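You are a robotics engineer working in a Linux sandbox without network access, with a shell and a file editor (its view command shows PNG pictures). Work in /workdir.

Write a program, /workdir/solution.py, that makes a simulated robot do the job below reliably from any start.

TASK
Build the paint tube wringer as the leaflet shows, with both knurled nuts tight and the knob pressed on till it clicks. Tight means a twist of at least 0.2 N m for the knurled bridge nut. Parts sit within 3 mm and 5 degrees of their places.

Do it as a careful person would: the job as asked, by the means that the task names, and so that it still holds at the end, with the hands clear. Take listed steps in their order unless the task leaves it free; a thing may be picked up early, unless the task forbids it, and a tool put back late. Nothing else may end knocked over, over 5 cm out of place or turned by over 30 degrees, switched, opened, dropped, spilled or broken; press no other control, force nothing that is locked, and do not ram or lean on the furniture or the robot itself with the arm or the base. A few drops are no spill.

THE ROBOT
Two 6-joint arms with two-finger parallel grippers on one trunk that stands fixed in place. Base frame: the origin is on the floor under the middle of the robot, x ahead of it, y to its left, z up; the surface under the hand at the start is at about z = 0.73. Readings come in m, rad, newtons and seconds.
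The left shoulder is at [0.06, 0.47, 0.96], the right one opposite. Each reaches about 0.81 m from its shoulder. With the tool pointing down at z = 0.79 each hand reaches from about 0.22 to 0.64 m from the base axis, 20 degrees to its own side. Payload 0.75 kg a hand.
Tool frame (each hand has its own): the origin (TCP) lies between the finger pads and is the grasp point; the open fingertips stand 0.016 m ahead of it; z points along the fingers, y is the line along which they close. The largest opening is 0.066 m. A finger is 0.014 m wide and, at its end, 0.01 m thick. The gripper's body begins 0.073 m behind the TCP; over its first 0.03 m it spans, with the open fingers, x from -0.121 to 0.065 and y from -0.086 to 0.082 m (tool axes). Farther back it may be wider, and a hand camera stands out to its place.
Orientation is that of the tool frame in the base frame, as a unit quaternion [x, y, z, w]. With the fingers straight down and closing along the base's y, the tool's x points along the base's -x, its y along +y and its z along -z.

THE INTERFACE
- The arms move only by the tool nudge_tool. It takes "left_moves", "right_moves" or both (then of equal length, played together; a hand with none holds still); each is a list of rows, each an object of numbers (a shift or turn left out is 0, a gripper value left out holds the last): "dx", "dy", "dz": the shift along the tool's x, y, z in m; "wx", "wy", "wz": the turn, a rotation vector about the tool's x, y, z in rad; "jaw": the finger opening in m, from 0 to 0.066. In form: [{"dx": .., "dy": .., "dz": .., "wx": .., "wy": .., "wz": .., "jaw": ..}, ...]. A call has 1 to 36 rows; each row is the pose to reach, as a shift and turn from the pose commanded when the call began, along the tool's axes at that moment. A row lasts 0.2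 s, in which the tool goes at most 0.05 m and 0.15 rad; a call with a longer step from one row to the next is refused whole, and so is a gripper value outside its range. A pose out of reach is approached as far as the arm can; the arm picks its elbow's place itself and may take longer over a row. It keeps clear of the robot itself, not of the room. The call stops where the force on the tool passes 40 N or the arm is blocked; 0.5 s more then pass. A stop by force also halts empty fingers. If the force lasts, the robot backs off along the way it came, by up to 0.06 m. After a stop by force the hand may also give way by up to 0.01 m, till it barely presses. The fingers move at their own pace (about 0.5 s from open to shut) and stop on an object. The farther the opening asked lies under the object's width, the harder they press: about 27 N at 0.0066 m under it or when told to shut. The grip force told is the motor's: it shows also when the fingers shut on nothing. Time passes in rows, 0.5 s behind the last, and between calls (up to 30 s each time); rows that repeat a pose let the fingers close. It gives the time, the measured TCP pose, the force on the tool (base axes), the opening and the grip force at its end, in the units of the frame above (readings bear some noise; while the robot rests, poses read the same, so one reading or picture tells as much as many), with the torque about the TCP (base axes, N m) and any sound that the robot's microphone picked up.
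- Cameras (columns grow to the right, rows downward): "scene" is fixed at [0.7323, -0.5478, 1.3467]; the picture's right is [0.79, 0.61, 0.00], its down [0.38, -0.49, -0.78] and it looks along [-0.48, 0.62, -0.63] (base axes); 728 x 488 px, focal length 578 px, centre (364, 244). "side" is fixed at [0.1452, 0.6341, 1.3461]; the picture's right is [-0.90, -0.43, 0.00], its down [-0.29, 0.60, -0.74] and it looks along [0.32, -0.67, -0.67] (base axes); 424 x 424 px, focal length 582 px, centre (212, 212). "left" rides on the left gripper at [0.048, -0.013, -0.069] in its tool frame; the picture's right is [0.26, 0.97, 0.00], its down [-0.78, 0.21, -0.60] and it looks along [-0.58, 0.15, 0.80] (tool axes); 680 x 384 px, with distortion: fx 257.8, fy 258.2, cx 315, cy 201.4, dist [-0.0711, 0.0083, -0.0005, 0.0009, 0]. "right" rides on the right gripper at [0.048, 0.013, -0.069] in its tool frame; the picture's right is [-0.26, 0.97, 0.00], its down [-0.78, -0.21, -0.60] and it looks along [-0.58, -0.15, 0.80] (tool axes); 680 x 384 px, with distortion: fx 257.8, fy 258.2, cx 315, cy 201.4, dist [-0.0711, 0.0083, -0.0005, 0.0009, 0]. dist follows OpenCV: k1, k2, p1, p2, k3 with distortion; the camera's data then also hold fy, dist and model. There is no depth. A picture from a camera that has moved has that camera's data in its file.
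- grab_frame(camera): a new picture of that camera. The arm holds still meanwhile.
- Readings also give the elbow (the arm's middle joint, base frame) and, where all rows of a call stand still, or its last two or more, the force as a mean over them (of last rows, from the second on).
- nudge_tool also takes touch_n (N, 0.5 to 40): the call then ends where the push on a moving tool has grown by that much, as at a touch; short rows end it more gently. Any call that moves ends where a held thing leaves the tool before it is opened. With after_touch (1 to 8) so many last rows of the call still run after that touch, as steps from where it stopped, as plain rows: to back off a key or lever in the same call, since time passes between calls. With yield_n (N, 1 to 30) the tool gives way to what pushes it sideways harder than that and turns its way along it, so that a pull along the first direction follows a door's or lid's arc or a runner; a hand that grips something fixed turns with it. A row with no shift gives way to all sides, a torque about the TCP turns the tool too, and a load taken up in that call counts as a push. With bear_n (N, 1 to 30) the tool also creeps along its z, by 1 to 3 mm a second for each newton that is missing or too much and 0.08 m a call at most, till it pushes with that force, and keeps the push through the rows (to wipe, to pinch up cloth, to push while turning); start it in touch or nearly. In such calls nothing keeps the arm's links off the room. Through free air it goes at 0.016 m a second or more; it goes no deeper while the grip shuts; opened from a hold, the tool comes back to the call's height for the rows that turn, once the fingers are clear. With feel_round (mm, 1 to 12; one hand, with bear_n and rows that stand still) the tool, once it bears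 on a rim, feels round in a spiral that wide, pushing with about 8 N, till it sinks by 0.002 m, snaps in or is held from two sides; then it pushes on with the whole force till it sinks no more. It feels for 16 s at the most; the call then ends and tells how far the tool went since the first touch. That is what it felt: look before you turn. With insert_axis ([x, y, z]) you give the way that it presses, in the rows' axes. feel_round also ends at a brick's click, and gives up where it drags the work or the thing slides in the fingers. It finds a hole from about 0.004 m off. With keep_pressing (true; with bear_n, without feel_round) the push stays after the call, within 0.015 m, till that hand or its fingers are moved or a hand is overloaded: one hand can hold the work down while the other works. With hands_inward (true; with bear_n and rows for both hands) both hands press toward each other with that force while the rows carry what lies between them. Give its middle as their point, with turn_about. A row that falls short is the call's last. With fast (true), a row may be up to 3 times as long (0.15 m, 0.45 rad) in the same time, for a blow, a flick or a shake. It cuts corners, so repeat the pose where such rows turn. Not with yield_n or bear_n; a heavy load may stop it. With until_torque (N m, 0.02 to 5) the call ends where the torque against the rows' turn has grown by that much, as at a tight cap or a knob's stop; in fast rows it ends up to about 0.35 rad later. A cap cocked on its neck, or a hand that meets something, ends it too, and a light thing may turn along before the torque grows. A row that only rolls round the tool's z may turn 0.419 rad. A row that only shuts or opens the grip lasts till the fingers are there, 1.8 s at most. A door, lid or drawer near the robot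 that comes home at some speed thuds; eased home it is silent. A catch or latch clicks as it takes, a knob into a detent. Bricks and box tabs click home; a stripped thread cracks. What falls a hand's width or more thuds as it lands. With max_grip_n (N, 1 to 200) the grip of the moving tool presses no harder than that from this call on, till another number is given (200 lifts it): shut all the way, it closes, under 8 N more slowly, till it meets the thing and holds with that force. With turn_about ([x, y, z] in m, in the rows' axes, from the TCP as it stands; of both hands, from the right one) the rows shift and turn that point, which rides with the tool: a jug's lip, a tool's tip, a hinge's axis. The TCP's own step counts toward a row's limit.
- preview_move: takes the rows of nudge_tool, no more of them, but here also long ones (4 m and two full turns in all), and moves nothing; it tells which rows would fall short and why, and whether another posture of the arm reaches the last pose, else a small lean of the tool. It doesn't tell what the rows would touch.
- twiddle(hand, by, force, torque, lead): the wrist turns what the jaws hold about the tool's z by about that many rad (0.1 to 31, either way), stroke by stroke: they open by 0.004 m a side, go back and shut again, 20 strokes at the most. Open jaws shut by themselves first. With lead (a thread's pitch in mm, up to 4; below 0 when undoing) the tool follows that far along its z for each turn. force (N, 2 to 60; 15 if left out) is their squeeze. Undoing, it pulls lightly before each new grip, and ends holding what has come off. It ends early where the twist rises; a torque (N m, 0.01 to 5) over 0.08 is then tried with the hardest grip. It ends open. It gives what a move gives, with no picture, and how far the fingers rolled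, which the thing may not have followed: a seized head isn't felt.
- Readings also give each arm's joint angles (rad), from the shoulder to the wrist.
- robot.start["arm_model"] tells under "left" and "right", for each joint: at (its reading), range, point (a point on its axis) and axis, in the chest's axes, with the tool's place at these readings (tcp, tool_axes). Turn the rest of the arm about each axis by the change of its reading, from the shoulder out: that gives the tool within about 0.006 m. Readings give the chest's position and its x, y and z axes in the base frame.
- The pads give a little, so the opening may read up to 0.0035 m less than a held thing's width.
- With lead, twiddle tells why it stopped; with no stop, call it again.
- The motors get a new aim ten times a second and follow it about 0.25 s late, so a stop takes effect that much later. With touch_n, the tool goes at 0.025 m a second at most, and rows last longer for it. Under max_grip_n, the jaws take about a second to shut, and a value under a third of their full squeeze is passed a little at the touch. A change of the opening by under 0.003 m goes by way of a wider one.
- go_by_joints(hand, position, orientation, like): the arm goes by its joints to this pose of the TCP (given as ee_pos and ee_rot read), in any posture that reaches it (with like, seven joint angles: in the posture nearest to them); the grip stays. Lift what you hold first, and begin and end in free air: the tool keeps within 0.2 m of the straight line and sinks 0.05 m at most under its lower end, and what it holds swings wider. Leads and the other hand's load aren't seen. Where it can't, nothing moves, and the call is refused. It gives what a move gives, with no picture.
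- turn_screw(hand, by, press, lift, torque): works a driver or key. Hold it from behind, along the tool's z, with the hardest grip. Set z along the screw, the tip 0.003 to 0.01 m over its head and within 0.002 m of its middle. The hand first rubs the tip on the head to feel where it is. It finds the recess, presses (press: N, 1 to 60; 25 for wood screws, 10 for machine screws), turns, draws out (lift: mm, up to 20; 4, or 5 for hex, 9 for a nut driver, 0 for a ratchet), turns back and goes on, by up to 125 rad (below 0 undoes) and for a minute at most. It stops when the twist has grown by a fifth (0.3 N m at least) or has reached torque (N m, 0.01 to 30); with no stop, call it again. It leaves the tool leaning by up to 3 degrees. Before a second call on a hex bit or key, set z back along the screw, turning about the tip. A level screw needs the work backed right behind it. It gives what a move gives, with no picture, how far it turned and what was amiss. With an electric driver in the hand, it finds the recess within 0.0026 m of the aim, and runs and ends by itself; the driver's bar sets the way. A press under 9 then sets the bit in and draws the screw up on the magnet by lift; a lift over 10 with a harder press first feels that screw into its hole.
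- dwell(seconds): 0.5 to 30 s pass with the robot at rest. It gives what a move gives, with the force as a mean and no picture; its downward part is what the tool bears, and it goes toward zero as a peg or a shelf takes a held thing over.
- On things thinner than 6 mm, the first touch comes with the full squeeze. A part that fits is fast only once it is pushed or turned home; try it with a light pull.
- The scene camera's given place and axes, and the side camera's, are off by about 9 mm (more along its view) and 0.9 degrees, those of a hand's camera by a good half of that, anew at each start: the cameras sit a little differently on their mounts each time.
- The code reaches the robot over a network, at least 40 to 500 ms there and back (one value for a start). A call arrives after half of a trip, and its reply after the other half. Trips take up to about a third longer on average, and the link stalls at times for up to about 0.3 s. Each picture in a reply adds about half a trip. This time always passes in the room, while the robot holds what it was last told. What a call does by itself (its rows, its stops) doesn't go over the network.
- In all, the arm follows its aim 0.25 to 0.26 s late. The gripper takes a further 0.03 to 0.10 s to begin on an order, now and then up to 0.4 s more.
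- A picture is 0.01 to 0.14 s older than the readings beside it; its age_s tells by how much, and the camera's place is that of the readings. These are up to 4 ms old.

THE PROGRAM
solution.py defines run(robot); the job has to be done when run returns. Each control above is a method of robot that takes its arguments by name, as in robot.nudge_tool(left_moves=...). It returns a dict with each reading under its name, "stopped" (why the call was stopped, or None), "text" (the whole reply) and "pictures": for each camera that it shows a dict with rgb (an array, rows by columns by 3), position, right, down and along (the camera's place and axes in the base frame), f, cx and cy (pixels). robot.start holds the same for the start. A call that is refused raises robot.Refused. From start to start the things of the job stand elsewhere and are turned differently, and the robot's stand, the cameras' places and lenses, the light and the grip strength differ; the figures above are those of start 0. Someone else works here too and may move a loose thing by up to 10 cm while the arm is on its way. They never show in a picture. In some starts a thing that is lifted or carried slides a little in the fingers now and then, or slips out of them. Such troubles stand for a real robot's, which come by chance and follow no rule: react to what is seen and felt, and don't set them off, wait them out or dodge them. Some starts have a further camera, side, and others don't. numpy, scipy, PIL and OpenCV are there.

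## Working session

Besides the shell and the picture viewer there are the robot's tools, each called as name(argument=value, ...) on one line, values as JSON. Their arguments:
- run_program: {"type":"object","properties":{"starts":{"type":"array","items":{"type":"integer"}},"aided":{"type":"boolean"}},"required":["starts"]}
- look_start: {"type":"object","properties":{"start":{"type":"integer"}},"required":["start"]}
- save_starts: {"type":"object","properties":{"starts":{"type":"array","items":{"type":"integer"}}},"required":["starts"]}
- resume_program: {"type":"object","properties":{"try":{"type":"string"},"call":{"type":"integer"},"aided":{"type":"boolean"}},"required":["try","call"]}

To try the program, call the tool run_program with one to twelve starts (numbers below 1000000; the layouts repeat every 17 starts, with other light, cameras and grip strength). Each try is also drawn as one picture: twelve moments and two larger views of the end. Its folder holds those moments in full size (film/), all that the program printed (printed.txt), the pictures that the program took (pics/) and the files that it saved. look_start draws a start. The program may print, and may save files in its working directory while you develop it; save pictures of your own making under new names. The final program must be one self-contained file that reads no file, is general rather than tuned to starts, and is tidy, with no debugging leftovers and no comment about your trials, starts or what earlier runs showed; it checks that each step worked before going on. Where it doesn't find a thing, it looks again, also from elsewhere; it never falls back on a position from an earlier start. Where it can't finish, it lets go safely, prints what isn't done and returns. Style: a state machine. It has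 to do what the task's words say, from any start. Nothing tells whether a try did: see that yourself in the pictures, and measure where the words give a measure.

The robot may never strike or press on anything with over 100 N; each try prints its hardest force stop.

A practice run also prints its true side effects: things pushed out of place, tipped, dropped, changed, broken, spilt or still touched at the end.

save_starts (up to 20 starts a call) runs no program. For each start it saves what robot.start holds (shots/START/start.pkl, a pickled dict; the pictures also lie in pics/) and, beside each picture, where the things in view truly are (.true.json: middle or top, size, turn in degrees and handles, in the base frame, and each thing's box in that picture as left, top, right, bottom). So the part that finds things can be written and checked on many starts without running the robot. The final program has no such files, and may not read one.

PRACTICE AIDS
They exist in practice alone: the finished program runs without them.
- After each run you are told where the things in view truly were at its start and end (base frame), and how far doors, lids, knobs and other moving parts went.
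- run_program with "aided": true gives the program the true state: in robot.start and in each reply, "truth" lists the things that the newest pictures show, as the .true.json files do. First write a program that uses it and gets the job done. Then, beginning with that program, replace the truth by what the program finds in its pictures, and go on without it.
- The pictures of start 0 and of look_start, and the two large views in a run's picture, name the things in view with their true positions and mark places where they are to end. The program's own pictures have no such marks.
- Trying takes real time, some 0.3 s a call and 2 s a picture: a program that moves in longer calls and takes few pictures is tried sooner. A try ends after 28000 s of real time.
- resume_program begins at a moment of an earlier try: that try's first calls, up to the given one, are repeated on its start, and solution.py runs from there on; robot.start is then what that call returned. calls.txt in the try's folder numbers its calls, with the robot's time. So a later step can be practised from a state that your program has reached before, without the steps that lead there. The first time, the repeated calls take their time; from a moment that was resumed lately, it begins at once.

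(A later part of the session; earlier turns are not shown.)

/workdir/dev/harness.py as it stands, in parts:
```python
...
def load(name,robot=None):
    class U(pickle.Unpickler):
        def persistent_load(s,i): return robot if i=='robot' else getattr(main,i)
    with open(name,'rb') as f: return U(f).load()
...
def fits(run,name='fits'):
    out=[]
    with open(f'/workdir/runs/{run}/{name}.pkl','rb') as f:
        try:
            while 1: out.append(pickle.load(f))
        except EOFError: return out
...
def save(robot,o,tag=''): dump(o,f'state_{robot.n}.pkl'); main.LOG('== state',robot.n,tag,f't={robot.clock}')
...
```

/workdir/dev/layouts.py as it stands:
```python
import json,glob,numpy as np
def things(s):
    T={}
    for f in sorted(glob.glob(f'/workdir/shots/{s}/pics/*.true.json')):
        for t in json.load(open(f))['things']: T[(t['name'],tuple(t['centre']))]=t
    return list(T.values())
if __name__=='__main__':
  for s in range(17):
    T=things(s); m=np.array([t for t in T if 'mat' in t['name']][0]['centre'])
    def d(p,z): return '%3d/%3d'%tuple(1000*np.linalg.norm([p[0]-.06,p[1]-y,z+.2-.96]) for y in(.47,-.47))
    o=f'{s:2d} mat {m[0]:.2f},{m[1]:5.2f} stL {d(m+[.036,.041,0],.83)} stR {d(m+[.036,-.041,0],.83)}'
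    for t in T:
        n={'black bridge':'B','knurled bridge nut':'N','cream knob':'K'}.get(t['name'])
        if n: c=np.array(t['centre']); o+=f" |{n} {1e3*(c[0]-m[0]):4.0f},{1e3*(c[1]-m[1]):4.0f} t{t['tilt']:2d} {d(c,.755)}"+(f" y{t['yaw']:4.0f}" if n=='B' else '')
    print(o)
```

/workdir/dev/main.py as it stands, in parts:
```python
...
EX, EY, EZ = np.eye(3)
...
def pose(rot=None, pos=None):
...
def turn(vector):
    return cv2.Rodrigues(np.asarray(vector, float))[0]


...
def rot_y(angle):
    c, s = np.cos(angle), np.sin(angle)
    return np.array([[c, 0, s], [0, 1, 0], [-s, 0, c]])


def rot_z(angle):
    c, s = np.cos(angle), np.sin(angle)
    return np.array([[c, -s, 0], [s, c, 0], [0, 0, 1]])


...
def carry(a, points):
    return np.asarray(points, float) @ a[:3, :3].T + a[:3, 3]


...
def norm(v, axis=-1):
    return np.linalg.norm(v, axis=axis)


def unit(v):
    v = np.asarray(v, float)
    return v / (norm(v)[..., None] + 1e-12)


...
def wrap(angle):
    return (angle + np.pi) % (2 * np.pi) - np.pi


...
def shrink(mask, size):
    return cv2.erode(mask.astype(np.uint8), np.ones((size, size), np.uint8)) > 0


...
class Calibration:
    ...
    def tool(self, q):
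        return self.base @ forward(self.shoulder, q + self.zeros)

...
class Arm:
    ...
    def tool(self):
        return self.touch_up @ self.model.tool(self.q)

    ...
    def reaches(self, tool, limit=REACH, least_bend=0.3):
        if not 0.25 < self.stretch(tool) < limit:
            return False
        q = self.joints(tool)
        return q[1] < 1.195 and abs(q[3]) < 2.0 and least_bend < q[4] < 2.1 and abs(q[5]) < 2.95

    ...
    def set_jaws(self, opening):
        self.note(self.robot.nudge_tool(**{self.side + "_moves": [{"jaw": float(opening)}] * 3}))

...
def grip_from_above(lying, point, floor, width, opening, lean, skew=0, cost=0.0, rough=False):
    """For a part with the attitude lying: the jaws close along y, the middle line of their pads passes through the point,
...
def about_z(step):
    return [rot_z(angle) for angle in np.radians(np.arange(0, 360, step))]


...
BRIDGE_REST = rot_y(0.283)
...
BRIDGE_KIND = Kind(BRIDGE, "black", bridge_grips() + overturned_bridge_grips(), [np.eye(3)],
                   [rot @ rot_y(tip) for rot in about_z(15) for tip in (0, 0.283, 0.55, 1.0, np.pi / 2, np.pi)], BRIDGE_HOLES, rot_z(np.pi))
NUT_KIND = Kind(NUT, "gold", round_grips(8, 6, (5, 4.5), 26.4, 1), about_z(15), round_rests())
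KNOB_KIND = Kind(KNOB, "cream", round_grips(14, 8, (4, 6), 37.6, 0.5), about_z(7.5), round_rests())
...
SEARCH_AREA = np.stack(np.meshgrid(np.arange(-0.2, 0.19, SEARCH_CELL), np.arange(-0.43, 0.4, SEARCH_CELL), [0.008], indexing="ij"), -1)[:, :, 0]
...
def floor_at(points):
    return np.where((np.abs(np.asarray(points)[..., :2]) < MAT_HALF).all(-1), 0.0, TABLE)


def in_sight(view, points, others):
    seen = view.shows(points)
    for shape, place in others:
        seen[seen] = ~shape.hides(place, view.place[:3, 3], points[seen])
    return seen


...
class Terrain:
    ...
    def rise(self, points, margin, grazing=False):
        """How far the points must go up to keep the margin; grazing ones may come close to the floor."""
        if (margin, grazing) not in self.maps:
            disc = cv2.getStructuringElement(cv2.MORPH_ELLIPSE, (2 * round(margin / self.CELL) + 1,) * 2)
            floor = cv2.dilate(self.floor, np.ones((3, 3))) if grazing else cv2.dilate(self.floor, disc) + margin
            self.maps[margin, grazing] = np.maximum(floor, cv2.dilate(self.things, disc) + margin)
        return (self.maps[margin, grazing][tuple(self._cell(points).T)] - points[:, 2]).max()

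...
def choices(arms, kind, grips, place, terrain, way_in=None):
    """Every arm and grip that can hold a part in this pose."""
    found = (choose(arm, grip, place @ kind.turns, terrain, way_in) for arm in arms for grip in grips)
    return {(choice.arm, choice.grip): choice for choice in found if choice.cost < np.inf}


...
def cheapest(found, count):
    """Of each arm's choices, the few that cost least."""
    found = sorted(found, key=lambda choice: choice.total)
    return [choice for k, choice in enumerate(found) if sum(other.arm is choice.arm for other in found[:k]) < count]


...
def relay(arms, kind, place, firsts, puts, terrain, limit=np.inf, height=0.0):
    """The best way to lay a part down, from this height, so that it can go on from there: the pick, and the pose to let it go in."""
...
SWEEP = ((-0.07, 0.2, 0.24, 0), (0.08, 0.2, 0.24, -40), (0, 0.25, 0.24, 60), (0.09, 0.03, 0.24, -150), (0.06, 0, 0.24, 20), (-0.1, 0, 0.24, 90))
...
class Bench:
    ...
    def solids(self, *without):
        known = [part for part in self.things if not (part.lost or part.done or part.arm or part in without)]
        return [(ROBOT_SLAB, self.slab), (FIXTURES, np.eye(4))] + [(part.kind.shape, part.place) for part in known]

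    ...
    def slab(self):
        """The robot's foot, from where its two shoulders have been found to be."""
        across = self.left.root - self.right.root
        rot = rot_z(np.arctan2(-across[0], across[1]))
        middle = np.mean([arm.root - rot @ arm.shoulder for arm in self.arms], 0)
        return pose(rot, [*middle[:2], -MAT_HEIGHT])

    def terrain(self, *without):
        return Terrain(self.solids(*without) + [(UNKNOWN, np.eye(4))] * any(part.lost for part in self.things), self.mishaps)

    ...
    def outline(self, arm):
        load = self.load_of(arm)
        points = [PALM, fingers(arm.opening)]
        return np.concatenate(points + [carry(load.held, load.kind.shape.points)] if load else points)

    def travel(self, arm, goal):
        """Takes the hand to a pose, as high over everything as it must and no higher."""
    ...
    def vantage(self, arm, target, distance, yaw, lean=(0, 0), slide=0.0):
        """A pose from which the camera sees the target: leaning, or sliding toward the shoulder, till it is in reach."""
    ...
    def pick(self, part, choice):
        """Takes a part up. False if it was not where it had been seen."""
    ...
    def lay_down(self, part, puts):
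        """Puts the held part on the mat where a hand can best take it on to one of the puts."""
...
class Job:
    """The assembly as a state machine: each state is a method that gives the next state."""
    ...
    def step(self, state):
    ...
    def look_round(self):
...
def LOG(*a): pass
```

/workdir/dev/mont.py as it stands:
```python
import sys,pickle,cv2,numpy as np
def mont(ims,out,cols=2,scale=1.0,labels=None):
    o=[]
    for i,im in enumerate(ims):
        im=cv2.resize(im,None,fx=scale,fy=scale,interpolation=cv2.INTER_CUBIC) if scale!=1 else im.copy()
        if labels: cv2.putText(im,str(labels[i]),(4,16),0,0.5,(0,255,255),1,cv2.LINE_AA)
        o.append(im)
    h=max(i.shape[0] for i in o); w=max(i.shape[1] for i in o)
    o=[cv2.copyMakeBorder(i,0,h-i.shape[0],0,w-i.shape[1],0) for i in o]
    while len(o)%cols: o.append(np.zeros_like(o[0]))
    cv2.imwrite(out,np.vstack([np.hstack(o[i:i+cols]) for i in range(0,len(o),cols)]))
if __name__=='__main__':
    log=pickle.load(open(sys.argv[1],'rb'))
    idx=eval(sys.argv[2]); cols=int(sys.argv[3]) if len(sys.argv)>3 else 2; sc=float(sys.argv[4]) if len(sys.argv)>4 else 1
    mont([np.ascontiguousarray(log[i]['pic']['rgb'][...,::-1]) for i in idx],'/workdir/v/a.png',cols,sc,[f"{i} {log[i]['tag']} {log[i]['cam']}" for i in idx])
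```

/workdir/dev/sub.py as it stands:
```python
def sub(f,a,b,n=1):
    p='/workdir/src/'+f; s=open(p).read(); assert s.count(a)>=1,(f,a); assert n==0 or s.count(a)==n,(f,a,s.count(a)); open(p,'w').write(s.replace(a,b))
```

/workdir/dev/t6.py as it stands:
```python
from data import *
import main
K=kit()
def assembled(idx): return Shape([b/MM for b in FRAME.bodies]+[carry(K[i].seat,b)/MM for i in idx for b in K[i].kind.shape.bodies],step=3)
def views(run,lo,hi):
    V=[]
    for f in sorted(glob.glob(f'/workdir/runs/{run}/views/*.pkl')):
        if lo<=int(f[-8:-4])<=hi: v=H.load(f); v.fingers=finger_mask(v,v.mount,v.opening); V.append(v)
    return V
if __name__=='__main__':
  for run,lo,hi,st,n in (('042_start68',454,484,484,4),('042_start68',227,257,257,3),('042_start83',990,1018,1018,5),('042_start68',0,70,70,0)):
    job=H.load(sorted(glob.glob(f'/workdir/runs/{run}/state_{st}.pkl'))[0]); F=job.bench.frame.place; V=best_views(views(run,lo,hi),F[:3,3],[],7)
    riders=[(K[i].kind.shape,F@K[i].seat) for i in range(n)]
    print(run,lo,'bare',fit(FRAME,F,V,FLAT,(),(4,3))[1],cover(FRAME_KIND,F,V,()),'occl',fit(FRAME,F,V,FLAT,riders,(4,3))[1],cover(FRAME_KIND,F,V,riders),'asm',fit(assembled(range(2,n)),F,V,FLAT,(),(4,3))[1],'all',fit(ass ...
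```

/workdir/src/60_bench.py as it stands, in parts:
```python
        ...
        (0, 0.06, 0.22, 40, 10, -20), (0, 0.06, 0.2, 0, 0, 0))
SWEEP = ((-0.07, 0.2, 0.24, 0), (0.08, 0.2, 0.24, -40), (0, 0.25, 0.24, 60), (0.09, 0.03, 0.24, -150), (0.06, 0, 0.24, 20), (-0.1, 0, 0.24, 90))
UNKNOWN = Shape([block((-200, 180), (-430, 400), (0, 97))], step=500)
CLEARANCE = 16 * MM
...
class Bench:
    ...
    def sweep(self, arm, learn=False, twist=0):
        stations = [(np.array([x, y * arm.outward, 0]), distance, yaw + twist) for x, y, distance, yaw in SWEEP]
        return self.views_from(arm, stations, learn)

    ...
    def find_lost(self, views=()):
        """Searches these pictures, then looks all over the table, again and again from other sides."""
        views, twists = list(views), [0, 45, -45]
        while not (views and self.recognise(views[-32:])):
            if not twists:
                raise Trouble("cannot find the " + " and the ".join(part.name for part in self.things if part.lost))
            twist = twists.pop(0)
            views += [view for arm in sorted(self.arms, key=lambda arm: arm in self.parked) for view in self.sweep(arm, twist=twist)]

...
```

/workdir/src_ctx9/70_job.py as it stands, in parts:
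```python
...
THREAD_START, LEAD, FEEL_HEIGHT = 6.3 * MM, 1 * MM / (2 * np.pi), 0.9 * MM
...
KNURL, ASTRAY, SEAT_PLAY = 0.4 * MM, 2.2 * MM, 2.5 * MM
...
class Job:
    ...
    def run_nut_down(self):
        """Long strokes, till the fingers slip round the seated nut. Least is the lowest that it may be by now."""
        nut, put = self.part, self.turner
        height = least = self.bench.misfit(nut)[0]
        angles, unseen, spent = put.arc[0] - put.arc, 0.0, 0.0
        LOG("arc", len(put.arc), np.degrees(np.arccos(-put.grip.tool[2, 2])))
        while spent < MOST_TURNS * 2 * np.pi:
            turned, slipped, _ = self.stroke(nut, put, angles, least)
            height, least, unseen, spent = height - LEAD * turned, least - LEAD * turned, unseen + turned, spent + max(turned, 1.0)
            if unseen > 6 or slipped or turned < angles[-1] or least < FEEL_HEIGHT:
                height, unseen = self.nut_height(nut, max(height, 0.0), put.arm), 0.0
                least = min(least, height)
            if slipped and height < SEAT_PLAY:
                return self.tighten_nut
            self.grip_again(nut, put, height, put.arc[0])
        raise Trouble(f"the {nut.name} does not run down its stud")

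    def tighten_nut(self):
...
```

View /workdir/v/a.png

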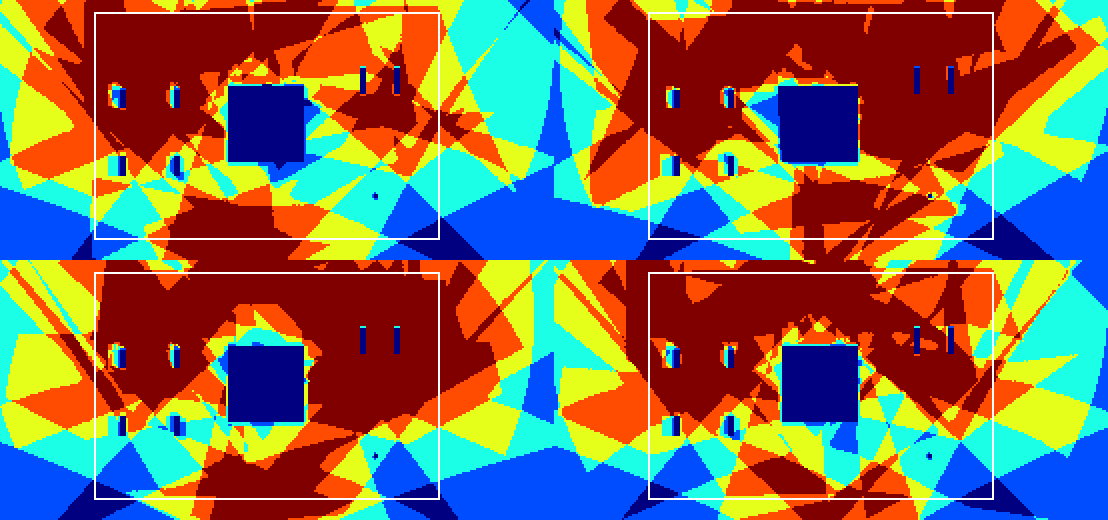

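```bash
cd /workdir/dev; cat > cv.py <<'E'
from t6 import *
import copy
ims=[]
SW=eval(sys.argv[1]) if len(sys.argv)>1 else SWEEP
for run,lo,hi in (('044_start91',170,200),('044_start97',188,218),('043_start96',198,228),('044_start101',173,203)):
    job=H.load(f'/workdir/runs/{run}/state_{hi}.pkl'); b=job.bench; V0=views(run,lo,hi); others=b.solids()[:3]
    for p in b.things: p.lost=True
    V=[]
    for arm in b.arms:
        v0=[v for v in V0 if v.side==arm.side][0]
        for x,y,d,yaw in SW:
            t=b.vantage(arm,np.array([x,y*arm.outward,0]),d,yaw)
            if t is None: print('none',run,arm.side,x,y); continue
            v=copy.copy(v0); v.place=t@arm.model.mount; V.append(v)
    pts=SEARCH_AREA.reshape(-1,3); n=np.zeros(len(pts))
    for v in V:
        s=unit(v.place[:3,3]-pts)[:,2]>.4; s[s]=in_sight(v,pts[s],others); n+=s
    n=n.reshape(SEARCH_AREA.shape[:2]); im=cv2.applyColorMap((n.clip(0,5)*51).astype(np.uint8),cv2.COLORMAP_JET)
    f=floor_at(SEARCH_AREA)==0; im[f&~shrink(f,3)]=255
    ims.append(cv2.resize(im[::-1,::-1],None,fx=2,fy=2,interpolation=cv2.INTER_NEAREST)); print(run,len(V),(b.slab[:2,3]*1e3).round())
mont(ims,'/workdir/v/a.png',2)
E
python3 cv.py "((-0.13,0.22,0.24,-90),(-0.12,0.18,0.24,0),(0.08,0.2,0.24,-40),(-0.02,0.25,0.24,70),(0.09,0.03,0.24,-150),(0.06,0,0.24,20),(-0.1,0,0.24,90))"
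```

```text
044_start91 14 [-447.  -33.]
044_start97 14 [-439.  -80.]
043_start96 14 [-488.   22.]
044_start101 14 [-439. -131.]
```

View /workdir/v/a.png

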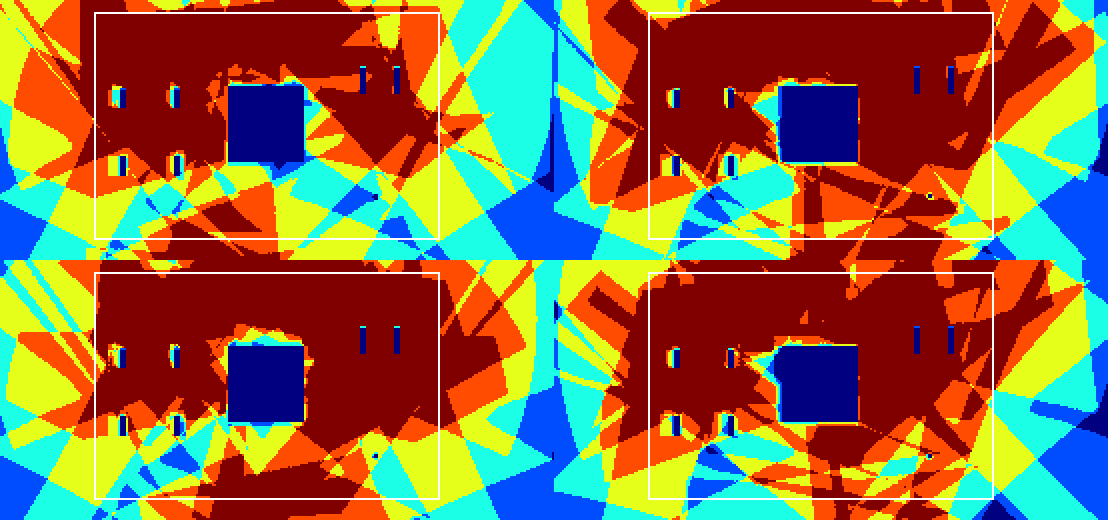

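```bash
cd /workdir/dev; cat > cv2_.py <<'E'
from t6 import *
import copy,itertools,pickle
C=[(x,y,0.24,yaw) for x in (-0.15,-0.08,0,0.08) for y in (0,0.1,0.2,0.27) for yaw in (-150,-90,-45,0,45,90,150)]+list(SWEEP)
pts=SEARCH_AREA[::3,::3].reshape(-1,3); M=[];W=[]
for run,lo,hi in (('044_start91',170,200),('043_start96',198,228),('044_start101',173,203),('043_start85',195,225),('043_start86',171,201)):
    job=H.load(f'/workdir/runs/{run}/state_{hi}.pkl'); b=job.bench; V0=views(run,lo,hi); others=b.solids()[:3]; print(run,b.slab[:2,3].round(2))
    for p in b.things: p.lost=True
    T=b.terrain(); b.terrain=lambda *a:T
    N=np.zeros((len(C),len(pts)))
    for arm in b.arms:
        v0=[v for v in V0 if v.side==arm.side][0]
        for i,(x,y,d,yaw) in enumerate(C):
            t=b.vantage(arm,np.array([x,y*arm.outward,0]),d,yaw)
            if t is None: continue
            v=copy.copy(v0); v.place=t@arm.model.mount
            s=unit(v.place[:3,3]-pts)[:,2]>.55; s[s]=in_sight(v,pts[s],others); N[i]+=s
    M.append(N); W.append(np.where((abs(pts[:,1])<.3)&(pts[:,0]<.17),1,.25)*(pts[:,0]-b.slab[0,3]>.19))
M=np.concatenate(M,1); W=np.concatenate(W)
def val(ix): n=M[ix].sum(0); return (W*np.array([0,.5,.8,.93,1])[n.clip(0,4).astype(int)]).sum()/W.sum()
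print('now',val(list(range(len(C)-6,len(C)))))
for k in (6,7,8):
    ix=[]
    for _ in range(k): ix.append(max(range(len(C)),key=lambda i:val(ix+[i])))
    for _ in range(3):
        for j in range(k): ix[j]=max(range(len(C)),key=lambda i:val(ix[:j]+[i]+ix[j+1:]) if i not in ix[:j]+ix[j+1:] else 0)
    print(k,round(val(ix),3),[C[i] for i in ix])
E
python3 cv2_.py
```

```text
044_start91 [-0.5 -0. ]
043_start96 [-0.5  0. ]
044_start101 [-0.4 -0.1]
043_start85 [-0.4 -0. ]
043_start86 [-0.5 -0. ]
now 0.7891831794279851
6 0.861 [(0.09, 0.03, 0.24, -150), (-0.08, 0.1, 0.24, 45), (-0.08, 0.2, 0.24, -45), (0, 0.2, 0.24, 90), (0, 0.2, 0.24, 150), (0, 0.2, 0.24, -150)]
7 0.889 [(0.09, 0.03, 0.24, -150), (-0.08, 0.1, 0.24, 45), (0, 0.1, 0.24, 0), (0.08, 0.2, 0.24, 90), (0, 0.2, 0.24, 150), (0, 0.27, 0.24, -150), (-0.08, 0.27, 0.24, 150)]
8 0.909 [(0.08, 0.1, 0.24, -150), (-0.08, 0.1, 0.24, 45), (0, 0.1, 0.24, 0), (0, 0.2, 0.24, 90), (0, 0.2, 0.24, 150), (0, 0.2, 0.24, -150), (-0.08, 0.2, 0.24, 0), (0.08, 0.27, 0.24, 90)]
```

```bash
cd /workdir/dev; cat > /tmp/e6.py <<'E'
from sub import sub
sub('60_bench.py','''SWEEP = ((-0.07, 0.2, 0.24, 0), (0.08, 0.2, 0.24, -40), (0, 0.25, 0.24, 60), (0.09, 0.03, 0.24, -150), (0.06, 0, 0.24, 20), (-0.1, 0, 0.24, 90))
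''','''SWEEP = ((0.09, 0.03, -150), (0, 0.2, -150), (-0.08, 0.2, 0), (0, 0.1, 0), (-0.08, 0.1, 45), (0, 0.2, 90), (0.08, 0.27, 90), (0, 0.2, 150))
''')
sub('60_bench.py','''distance, yaw + twist) for x, y, distance, yaw in SWEEP]''','''0.24, yaw + twist) for x, y, yaw in SWEEP]''')
sub('60_bench.py','views[-32:]','views[-36:]')
sub('70_job.py','''            if slipped and height < SEAT_PLAY:
                return self.tighten_nut
''','''            if slipped and height < SEAT_PLAY:
                if least < FEEL_HEIGHT:
                    return self.tighten_nut
                least = FEEL_HEIGHT
''')
E
PYTHONPATH=. python3 /tmp/e6.py && ../build.sh; cd ..; grep -E "== state" runs/044_start90/log.txt | tail -8; python3 dev/fm.py "044*" 2>&1 | cut -c1-200 | head -30
```

```text
184 == state 184 start_nut left nut t=422.4
212 == state 212 run_nut_down left nut t=475.6
324 == state 324 tighten_nut left nut t=732.4
361 == state 361 start_nut right nut t=786.6
384 == state 384 run_nut_down right nut t=831.7
538 == state 538 tighten_nut right nut t=1147.5
612 == state 612 press_on knob t=1252.6
649 == state 649 finish  t=1318.6
101 
105  tight-left(-1.1,0.5,0.5°)
112  run_n-left(1.1,0.1,0.3°)
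87  run_n-left(1.9,0.8,0.0°) tight-left(-1.1,0.5,0.6°) run_n-right(-1.4,-0.9,-1.4°)
89  tight-left(0.4,-0.3,-1.0°)
90  run_n-right(-6.4,-0.4,-5.1°)
91 
97  tight-right(-1.1,-0.3,0.2°)
98 
99  run_n-left(1.3,0.6,0.5°) run_n-right(0.1,1.2,0.4°)
```

```bash
cd /workdir; awk '$1>=384 && $1<=560' runs/044_start90/log.txt | grep -E "stroke|frame|arc|measure" | cut -c1-120 | sed -n 1,200p | awk 'NR<6 || NR>22'
```

```text
384 arc 40 25
385 stroke 1.89 6 [0.2 0.5 4.9|-0.6 -0.3 0.4] 26.4 0.02 False
386 stroke 3.78 5.7 [0.2 0.4 0.8|0.1 -0.0 -0.3] 26.4 0.08 False
387 stroke 5.27 5.46 [0.3 0.1 0.8|0.2 0.3 0.2] 26.4 0.06 False
398 stroke 1.89 5.16 [-0.7 0.7 0.1|-0.4 -0.2 -0.2] 26.5 0.01 False
439 stroke 5.27 1.27 [0.1 0.3 0.6|-0.1 -0.2 0.3] 26.2 0.07 False
440 frame [-0.1 0.1 -0.2|0.0 -0.1 -0.1] 0.634
440 measure right nut [0.0 0.1 0.0|-0.0 0.0 0.0] 0.891
447 stroke 1.89 0.971 [-1.2 1.2 0.1|-0.2 -0.0 -0.3] 26.3 0.04 False
448 stroke 2.3 0.907 [-1.2 1.7 0.2|-0.2 -0.4 0.2] 26 0.05 False
449 stroke 2.43 0.886 [-1.1 1.8 0.3|-0.1 -0.2 -0.0] 26 0.03 False
450 stroke 2.57 0.864 [-1.1 2.0 0.4|-0.2 -0.2 0.2] 26 0 False
451 frame [-0.5 0.2 0.1|-0.0 0.1 0.2] 0.633
451 measure right nut [-0.1 -0.1 -0.4|0.0 -0.0 -0.0] 0.791
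457 stroke 0.135 0.801 [-0.1 0.4 0.3|0.0 -0.0 0.2] 25.9 0.05 False
458 stroke 0.27 0.779 [0.1 0.3 0.0|-0.1 -0.1 0.0] 25.9 0.06 False
459 stroke 0.405 0.758 [0.1 0.4 0.4|-0.4 -0.2 0.1] 25.7 0.04 False
460 stroke 0.54 0.736 [0.2 0.4 0.3|-0.3 -0.1 0.0] 25.7 0.06 False
461 stroke 0.675 0.715 [0.5 0.5 0.1|-0.5 -0.1 0.1] 25.6 0.09 False
462 stroke 0.81 0.693 [0.3 0.5 0.1|-0.5 -0.1 -0.2] 25.6 0.09 False
463 stroke 0.945 0.672 [0.6 0.5 0.3|-0.3 -0.2 -0.2] 25.6 0.03 False
464 stroke 1.08 0.65 [0.8 0.4 0.4|-0.5 0.0 -0.2] 25.6 0.05 False
465 stroke 1.22 0.629 [0.8 0.1 0.3|-0.4 -0.4 0.1] 25.6 0.07 False
466 stroke 1.35 0.607 [0.6 0.2 0.3|-0.6 -0.2 -0.2] 25.6 0.09 False
467 stroke 1.49 0.586 [0.7 0.0 0.4|-0.5 -0.2 -0.1] 25.6 0.04 False
468 stroke 1.62 0.564 [0.4 0.3 0.6|-0.8 -0.2 -0.1] 25.6 0.03 False
469 stroke 1.76 0.543 [0.3 -0.4 0.2|-0.4 -0.2 -0.1] 25.6 0.01 False
470 stroke 1.89 0.522 [0.1 -0.1 0.9|-0.7 -0.1 -0.2] 25.6 0.04 False
471 stroke 2.03 0.5 [-1.4 -1.4 0.4|-0.4 -0.2 0.2] 25.6 0.04 False
472 stroke 2.16 0.479 [-2.6 -1.8 0.9|-0.6 -0.2 -0.2] 25.6 0.05 False
473 frame [-1.7 -0.2 0.2|-0.0 0.0 -1.6] 0.571
473 measure right nut [-0.0 -0.0 0.3|-0.0 -0.0 0.0] 0.796
480 stroke 0.135 0.457 [0.1 0.2 0.0|-0.4 -0.1 0.1] 25.7 0.08 False
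481 stroke 0.27 0.436 [0.5 0.3 -0.0|-0.7 -0.3 -0.1] 25.7 0.06 False
482 stroke 0.405 0.414 [0.6 0.2 0.0|-0.5 -0.1 0.2] 25.7 0.03 False
483 stroke 0.54 0.393 [0.3 0.3 -0.1|-0.4 -0.3 -0.3] 25.7 0.05 False
484 stroke 0.675 0.371 [0.4 0.2 -0.2|-0.6 -0.1 -0.1] 25.7 0.05 False
485 stroke 0.81 0.35 [0.6 0.3 -0.1|-0.5 -0.3 -0.2] 25.7 0.06 False
486 stroke 0.945 0.328 [0.6 0.3 -0.2|-0.5 -0.3 -0.2] 25.7 0.02 False
487 stroke 1.08 0.307 [1.0 0.0 -0.2|-0.3 -0.1 -0.1] 25.7 0.06 False
488 stroke 1.22 0.285 [0.7 -0.0 -0.0|-0.4 -0.2 -0.3] 25.7 0.08 False
489 stroke 1.35 0.264 [0.7 0.3 0.5|-0.7 -0.1 -0.2] 25.7 0 False
490 stroke 1.49 0.242 [0.4 -0.4 0.0|-0.4 -0.3 -0.3] 25.7 0.1 False
491 stroke 1.62 0.221 [-0.1 -0.0 0.7|-0.6 -0.4 -0.3] 25.7 0.08 False
492 stroke 1.76 0.199 [-2.2 -1.4 0.4|-0.6 -0.3 -0.3] 25.5 -0.03 False
493 frame [-2.2 -0.9 0.1|-0.0 0.0 -1.8] 0.57
493 measure right nut [-0.0 0.2 -0.1|-0.0 -0.0 0.0] 0.815
500 stroke 0.135 0.178 [-0.0 0.1 -0.2|-0.3 -0.2 0.2] 26.1 0.07 False
501 stroke 0.27 0.156 [-0.2 -0.1 0.1|-0.5 -0.1 0.0] 26.1 0.06 False
502 stroke 0.405 0.135 [0.1 0.1 0.3|-0.4 -0.2 -0.2] 26.1 0.05 False
503 stroke 0.54 0.113 [0.2 0.1 0.0|-0.3 -0.2 -0.3] 26.3 0.05 False
504 stroke 0.675 0.0918 [0.2 0.0 0.2|-0.4 0.2 0.2] 26.3 0.07 False
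505 stroke 0.81 0.0703 [0.3 -0.1 0.1|-0.4 -0.3 0.0] 26.3 0.08 False
506 stroke 0.945 0.0488 [0.0 0.0 0.3|-0.6 0.0 0.1] 26.3 0.06 False
507 stroke 1.08 0.0273 [0.0 -0.1 0.2|-0.4 -0.3 -0.1] 26.3 0.07 False
508 stroke 1.22 0.00584 [0.1 -0.2 0.2|-0.6 -0.2 -0.1] 26.3 0.05 False
509 stroke 1.35 -0.0156 [0.1 0.2 0.3|-0.6 -0.0 -0.2] 26.3 0.08 False
510 stroke 1.49 -0.0371 [0.0 -0.2 0.4|-0.3 -0.4 -0.1] 26.3 0.08 False
511 stroke 1.62 -0.0586 [-0.2 0.0 0.1|-0.7 -0.3 -0.2] 26.3 0.04 False
512 stroke 1.76 -0.0801 [-0.3 0.0 0.5|-0.8 -0.3 -0.3] 26.3 -0.01 False
513 stroke 1.89 -0.102 [-0.7 -0.6 0.2|-0.4 -0.3 -0.2] 26.3 0.06 False
514 stroke 2.03 -0.123 [-0.9 -0.3 0.4|-0.6 -0.3 -0.5] 26.2 0.03 False
515 stroke 2.16 -0.145 [-1.2 -0.5 0.2|-0.4 -0.2 -0.3] 26.2 0.02 False
516 stroke 2.3 -0.166 [-1.8 -0.4 0.2|-0.1 -0.1 -0.1] 26 0.01 False
517 stroke 2.43 -0.188 [-1.8 -0.3 0.2|-0.1 -0.3 -0.4] 26 0.02 False
518 stroke 2.57 -0.209 [-1.9 -0.0 0.4|-0.3 -0.4 -0.3] 26 -0.03 False
519 stroke 2.7 -0.231 [-2.4 -0.5 0.3|0.1 -0.4 -0.3] 26 0.02 False
520 frame [-1.7 -0.2 0.2|-0.0 0.0 -1.1] 0.648
520 measure right nut [-0.1 -0.1 -0.2|0.0 -0.1 0.0] 0.794
529 stroke 0.135 -0.252 [0.0 0.2 -0.2|-0.2 -0.0 0.1] 26 0.08 False
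530 stroke 0.27 -0.273 [0.0 0.3 0.1|-0.2 -0.0 0.1] 26 0.08 False
531 stroke 0.405 -0.295 [0.3 0.8 -0.2|-0.3 -0.1 0.1] 26 0.05 False
532 stroke 0.54 -0.316 [0.3 0.6 -0.0|-0.1 0.1 0.5] 26 0.08 False
533 stroke 0.675 -0.338 [0.5 0.9 -0.1|-0.2 -0.1 0.2] 26 0.07 False
534 stroke 0.81 -0.359 [0.6 1.0 -0.2|-0.5 -0.1 0.2] 26 0.16 False
535 stroke 0.945 -0.381 [1.1 0.9 0.0|-0.3 -0.2 0.5] 25.8 0.19 False
536 stroke 1.08 -0.402 [1.6 0.9 -0.4|-0.7 -0.1 0.6] 25.7 0.25 False
537 stroke 1.22 -0.424 [1.6 0.8 -0.1|-0.6 0.2 1.0] 26.2 0.3 True
538 frame [-0.3 0.5 -0.1|0.0 0.1 -0.8] 0.561
538 measure right nut [-0.1 0.0 -0.1|0.0 -0.1 -0.0] 0.821
550 stroke 0.06 -0.00955 [0.3 -0.1 -0.0|-0.1 -0.1 0.1] 26.4 0.25 False
551 stroke 0.12 -0.0191 [0.2 -0.1 -0.0|-0.1 -0.2 0.1] 26.4 0.13 False
552 stroke 0.18 -0.0286 [-0.1 0.4 -0.0|-0.0 -0.0 -0.1] 26.3 0.12 False
553 stroke 0.24 -0.0382 [-0.1 0.5 -0.0|0.2 -0.2 -0.4] 25.8 0.04 False
554 stroke 0.3 -0.0477 [0.0 0.0 0.2|0.1 0.0 -0.4] 25.8 0.12 False
555 stroke 0.36 -0.0573 [-0.2 0.3 0.2|0.0 -0.0 0.3] 25.8 0.21 False
556 stroke 0.42 -0.0668 [-0.2 0.5 0.2|-0.0 0.1 0.4] 25.9 0.32 True
557 stroke 0.48 -0.0764 [-0.1 0.2 0.1|-0.1 0.1 0.5] 26 0.25 True
558 stroke 0.54 -0.0859 [-0.0 -0.1 0.1|-0.0 0.0 0.2] 26.1 0.2 True
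559 stroke 0.6 -0.0955 [0.0 0.7 0.0|0.1 -0.1 0.2] 26.2 0.23 True
560 frame [-0.3 -0.4 -0.1|0.0 0.1 -0.2] 0.685
560 measure right nut [-0.0 -0.0 -0.1|-0.0 -0.0 0.0] 0.801
```

```bash
cd /workdir/dev; cat > t15.py <<'E'
from data import *
run,lo,hi=sys.argv[1],int(sys.argv[2]),int(sys.argv[3])
M=[m for m in H.fits(run,'moves') if lo<=m['n']<=hi]; a0=M[0]['aim']
np.set_printoptions(precision=1,suppress=True,linewidth=200)
print('lag',(M[0]['lag'].T*1e3))
for m in M: print(m['n'],'aim',((m['aim']-a0)*1e3)[:5],'q-aim',((m['q']-m['aim'])*1e3)[:5],'cmd-q',((m['cmd'][-1]-m['q'])*1e3)[:5],m['ways'][:5].astype(int),m['force'])
E
python3 t15.py 044_start90 464 472; python3 t15.py 044_start90 487 492;  python3 t15.py 044_start90 510 519
```

```text
lag [[ -2.6 -31.2   5.3   3.9  -6.7  -1.8]
 [  6.   15.8   8.4   1.    2.4   2.1]]
464 aim [0. 0. 0. 0. 0.] q-aim [  3.7  -6.3   8.6  -2.9 -12.7] cmd-q [-12.4 -40.7   5.1   7.8   3.6] [-1 -1  1  1 -1] [ 5.9 -7.3 -3.9]
465 aim [ -0.5 -37.6  69.9  21.9 -84.6] q-aim [ 0.5 -3.2  6.   5.3 -8.7] cmd-q [ -9.2 -43.8   7.8  -0.4  -0.3] [-1 -1  1  1 -1] [ 6.1 -7.2 -4.3]
466 aim [   2.5  -73.5  136.3   39.5 -169.7] q-aim [  2.2  -6.9  11.8   3.3 -17. ] cmd-q [  1.2 -40.2   2.    1.7   8. ] [ 1 -1  1  1 -1] [ 6.  -8.1 -4.9]
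467 aim [   9.1 -107.2  198.3   51.3 -254.7] q-aim [  2.   -4.3   6.8   2.5 -11.6] cmd-q [  1.4 -42.7   7.    2.5   2.5] [ 1 -1  1  1 -1] [ 7.  -8.3 -6. ]
468 aim [  19.6 -138.4  255.2   55.1 -338.8] q-aim [  3.2  -7.5  11.9   1.5 -18.2] cmd-q [  0.1 -39.5   1.8   3.4   9.1] [ 1 -1  1  1 -1] [ 6.7 -8.1 -5.8]
469 aim [  34.  -166.6  306.4   47.6 -421. ] q-aim [  0.5  -2.9   5.9   5.2 -11.3] cmd-q [  2.9 -44.2   7.8  -2.3   2.2] [ 1 -1  1 -1 -1] [ 6.6 -8.6 -6.2]
470 aim [  52.2 -191.4  351.2   24.2 -499.8] q-aim [  2.5  -6.3   9.1  -0.2 -15.6] cmd-q [  0.8 -40.8   4.7   3.2   6.5] [ 1 -1  1 -1 -1] [ 6.4 -8.4 -6.7]
471 aim [  74.  -212.3  388.8  -20.7 -572.8] q-aim [-4.3 -2.2  3.9  6.2 -6.3] cmd-q [  7.7 -44.8   9.8  -3.3  -2.7] [ 1 -1  1 -1 -1] [ 7.  -9.4 -7.6]
472 aim [  99.  -228.9  418.7  -94.1 -636.9] q-aim [ -5.7  -5.9   9.5   4.9 -13.2] cmd-q [  9.1 -41.2   4.3  -2.    4.2] [ 1 -1  1 -1 -1] [ 6.1 -8.5 -6.9]
lag [[ -2.6 -31.2   5.3   3.9  -6.7  -1.8]
 [  6.   15.8   8.4   1.    2.4   2.1]]
487 aim [0. 0. 0. 0. 0.] q-aim [ 2.2 -2.4  4.9  1.2 -9.9] cmd-q [-10.9 -44.6   8.8   3.7   0.8] [-1 -1  1  1 -1] [ 5.4 -6.7 -4.5]
488 aim [  0.4 -36.3  67.4  20.3 -83.1] q-aim [  1.7  -4.5   8.3   2.4 -13.5] cmd-q [-10.3 -42.6   5.5   2.5   4.5] [-1 -1  1  1 -1] [ 6.5 -7.4 -4.7]
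489 aim [   4.3  -70.9  131.2   35.8 -166.5] q-aim [  3.4  -7.4  11.2   0.4 -17.1] cmd-q [ -0.  -39.7   2.5   4.5   8.1] [ 1 -1  1  1 -1] [ 6.3 -8.1 -4.9]
490 aim [  11.8 -103.3  190.6   45.  -249.7] q-aim [  0.   -3.4   7.6   6.8 -12.7] cmd-q [  3.3 -43.7   6.2  -1.8   3.7] [ 1 -1  1  1 -1] [ 6.4 -8.  -5.8]
491 aim [  23.2 -133.2  245.    45.3 -331.7] q-aim [  0.2  -7.3  12.4   7.9 -17. ] cmd-q [  3.2 -39.8   1.3  -3.    8. ] [ 1 -1  1  1 -1] [ 6.4 -8.6 -6.6]
492 aim [  38.4 -160.   293.6   33.4 -411.4] q-aim [ -5.2  -6.   11.1   7.7 -14.4] cmd-q [  8.6 -41.1   2.7  -4.8   5.3] [ 1 -1  1 -1 -1] [ 6.3 -9.2 -7. ]
lag [[ -2.6 -31.2   5.3   3.9  -6.7  -1.8]
 [  6.   15.8   8.4   1.    2.4   2.1]]
510 aim [0. 0. 0. 0. 0.] q-aim [-1.2 -3.6  6.8  7.9 -8.8] cmd-q [  4.6 -43.5   6.9  -3.   -0.2] [ 1 -1  1  1 -1] [ 6.  -7.5 -5.7]
511 aim [ 11.8 -29.3  53.1  -1.1 -81.6] q-aim [  0.9  -6.9  13.7   6.4 -19.9] cmd-q [  2.5 -40.1   0.   -3.5  10.9] [ 1 -1  1 -1 -1] [ 5.9 -7.9 -5.8]
512 aim [  27.3  -55.5  100.5  -15.  -160.8] q-aim [  1.1  -8.   14.9   7.4 -21.8] cmd-q [  2.3 -39.1  -1.1  -4.5  12.7] [ 1 -1  1 -1 -1] [ 6.1 -8.6 -6.2]
513 aim [  46.4  -78.3  141.3  -46.4 -235.6] q-aim [ -2.1  -3.6   8.1   9.  -12.1] cmd-q [  5.5 -43.4   5.6  -6.1   3.1] [ 1 -1  1 -1 -1] [ 5.3 -8.3 -6.1]
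514 aim [  68.9  -97.1  175.  -101.3 -303.7] q-aim [  0.2  -6.6  12.9   3.8 -19.8] cmd-q [  3.2 -40.5   0.8  -0.9  10.8] [ 1 -1  1 -1 -1] [ 6.2 -8.4 -6.8]
515 aim [  94.2 -111.6  201.  -185.6 -361.4] q-aim [ -1.6  -4.5   9.5   3.3 -14. ] cmd-q [  5.  -42.6   4.2  -0.4   4.9] [ 1 -1  1 -1 -1] [ 5.7 -8.2 -6.6]
516 aim [ 121.8 -121.5  218.8 -302.4 -404.3] q-aim [-4.5 -3.   5.4  7.3 -3.8] cmd-q [  7.9 -44.    8.4  -4.4  -5.3] [ 1 -1  1 -1 -1] [ 4.6 -7.1 -5.8]
517 aim [ 150.7 -126.5  228.1 -446.6 -427.5] q-aim [-4.1 -4.3  8.2  5.5 -8.7] cmd-q [  7.5 -42.7   5.5  -2.6  -0.3] [ 1 -1  1 -1 -1] [ 4.7 -7.  -5.8]
518 aim [ 180.2 -126.5  228.7 -602.  -427.8] q-aim [ -3.3  -6.2  12.3  -0.9 -14.7] cmd-q [  6.6 -40.8   1.4   3.8   5.7] [ 1 -1  1 -1 -1] [ 5.4 -7.2 -6.6]
519 aim [ 209.2 -121.6  220.5 -746.5 -405.1] q-aim [-7.  -5.1  8.2 11.4 -8.2] cmd-q [ 10.4 -10.2 -11.3  -8.5   3.9] [ 1  1 -1 -1  1] [-1.2 -0.1  0.1]
```

```bash
cd /workdir/dev; cat > ups.py <<'E'
"""dev only: puts a part into an awkward pose on purpose, then lets the job recover"""
import sys,os,traceback; sys.path.insert(0,'/workdir/dev')
import main,go,harness as H,numpy as np
from main import *
def shift_to(b,part,rests,grips,target,look=True):
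    kind=part.kind; keep=main.onward_cost
    try:
        kind.next_rests=lambda place:[r@x for x in rests for r in about_z(45)]
        main.onward_cost=lambda arms,kind,place,*a:30*norm(place[:2,3]-target)
        for _ in range(3):
            T=b.terrain(part); picks=choices(b.arms,kind,grips,part.place,T)
            first,_=relay(b.arms,kind,part.place,cheapest(picks.values(),12),{},T)
            if first is None: return False
            if b.pick(part,first): break
        if not look: kind.overturned=lambda p:False
        b.lay_down(part,{}); return True
    finally:
        main.onward_cost=keep; kind.__dict__.pop('next_rests',0); kind.__dict__.pop('overturned',0)
def overturn(b,part,how,target):
    R=np.array([-.1,-.09]); kind=part.kind; rough=[g for g in kind.grips if g.rough and abs(g.tool[2,1])<.01]
    al=lambda g:np.degrees(np.arccos(-g.tool[2,2]))
    if kind is BRIDGE_KIND:
        ends=[grip_from_above(rot_z(s*np.pi/2),(0,a,4.5),f,46,55,l,k*s,rough=True) for s in(-1,1) for a in(-40,40) for f in(6,3.5) for l in(-45,-38,38,45) for k in(0,10) if a*s*l>0]
        ends=[g for g in [grip_from_above(rot_z(s*np.pi/2),(0,a,4.5),f,46,55,l,rough=True) for s in(-1,1) for a in(-40,40) for f in(6,3.5) for l in(-45,-38,38,45)] if g.tool[1,2]*g.tool[1,3]<0]
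        ang=np.pi-1.37 if how=='back' else np.pi/2
        kind.at_rest=lambda p:p
        def go_(): return shift_to(b,part,[turn(ang*EX),turn(-ang*EX)],ends,target if how=='back' else R,False)
        for yaw in (0,np.pi/2,.8):
            if go_(): break
            shift_to(b,part,[BRIDGE_REST],kind.grips[:728],R+[0,.03*yaw]) if 0 else flat(b,part,rot_z(yaw)@BRIDGE_REST,R)
        if how!='back':
            e=1 if how=='edge+' else -1; up=np.sign(part.place[2,1])
            g=[grip_from_above(rot_z(s*np.pi/2)@rot_y(e*np.pi/2),(-13*e,40*up,4.5),4,9,30,l,rough=True) for s in(-1,1) for l in(-50,-45,-40,40,45,50)]
            assert shift_to(b,part,[rot_y(e*np.pi/2)],g,target,False)
        del kind.at_rest
    else:
        if not shift_to(b,part,[rot_y(np.pi/2)],[g for g in rough if 36<al(g)<48],target if how=='rim' else R,True):
            flat(b,part,np.eye(3),R); assert shift_to(b,part,[rot_y(np.pi/2)],[g for g in rough if 36<al(g)<48],target if how=='rim' else R,True)
        if how=='face': print('face',shift_to(b,part,[rot_y(np.pi)],[g for g in rough if 128<al(g)<144],target,False))
def flat(b,part,rot,target):
    keep=main.about_z; globals()['about_z']=lambda s:[np.eye(3)]
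    try: assert shift_to(b,part,[rot],[g for g in part.kind.grips if g.tool[2,2]<-.5 and g.width>.02],target)
    finally: globals()['about_z']=keep
def drop(b,part,height,rng,tilt):
    picks=choices(b.arms,part.kind,part.kind.fine_grips,part.place,b.terrain(part)) or choices(b.arms,part.kind,part.kind.grips,part.place,b.terrain(part))
    first=cheapest(picks.values(),1)[0]; assert b.pick(part,first); arm=first.arm
    for _ in range(50):
        goal=pose(turn(np.r_[rng.normal(0,tilt,2),0])@arm.tool[:3,:3],arm.tool[:3,3]*[.8,.8,0]+[0,0,height])
        if arm.reaches(goal) and b.terrain().rise(carry(goal,b.outline(arm)),.01)<0: break
    b.travel(arm,goal); part.place=arm.tool@part.held; arm.set_jaws(.06); part.arm=None
def run(robot,table):
    s=int(os.getcwd().split('start')[-1].split('/')[0].split('_')[0]); order,name,how,target=table[s]
    robot=H.wrap(robot); job=Job(robot); job.look_round(); b=job.bench; H.save(robot,job,'looked')
    P={p.name:p for p in job.parts}; order=[P[n] for n in order]
    def choose_part():
        job.part=next((p for p in order if not p.done),None)
        return job.finish if job.part is None else {NUT_KIND:job.start_nut,KNOB_KIND:job.press_on}.get(job.part.kind,job.lower_in)
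    try:
        if how=='drop': drop(b,P[name],target[0],np.random.default_rng(s),target[1])
        else: overturn(b,P[name],how,np.array(target))
    except Exception: main.LOG(traceback.format_exc()); print('SETUP FAILED',robot.n)
    H.save(robot,job,'upset'); state=job.recover
    while state:
        if state.__name__=='choose_part': state=choose_part()
        if state.__name__=='run_nut_down': state=job.give_up
        main.LOG('== state',robot.n,state.__name__); state=job.step(state)
    print(s,name,how,'calls',robot.n,'troubles',job.troubles)
E
cat > /workdir/solution.py <<'E'
import sys; sys.path.insert(0,'/workdir/dev')
import ups
B=['bridge']; N=['bridge','left nut']; K=['steel roller','knob']
T={87:(B,'bridge','back',(-.05,-.19)),89:(B,'bridge','back',(-.12,-.1)),92:(B,'bridge','edge+',(-.03,-.2)),93:(B,'bridge','edge-',(-.12,-.1)),
   94:(N,'left nut','face',(-.11,0.05)),95:(N,'left nut','rim',(.11,0.05)),98:(K,'knob','face',(-.11,-.1)),100:(K,'knob','rim',(-.03,-.12))}
def run(robot): ups.run(robot,T)
E
python3 -c "import ups"
```

```text
(no output)
```

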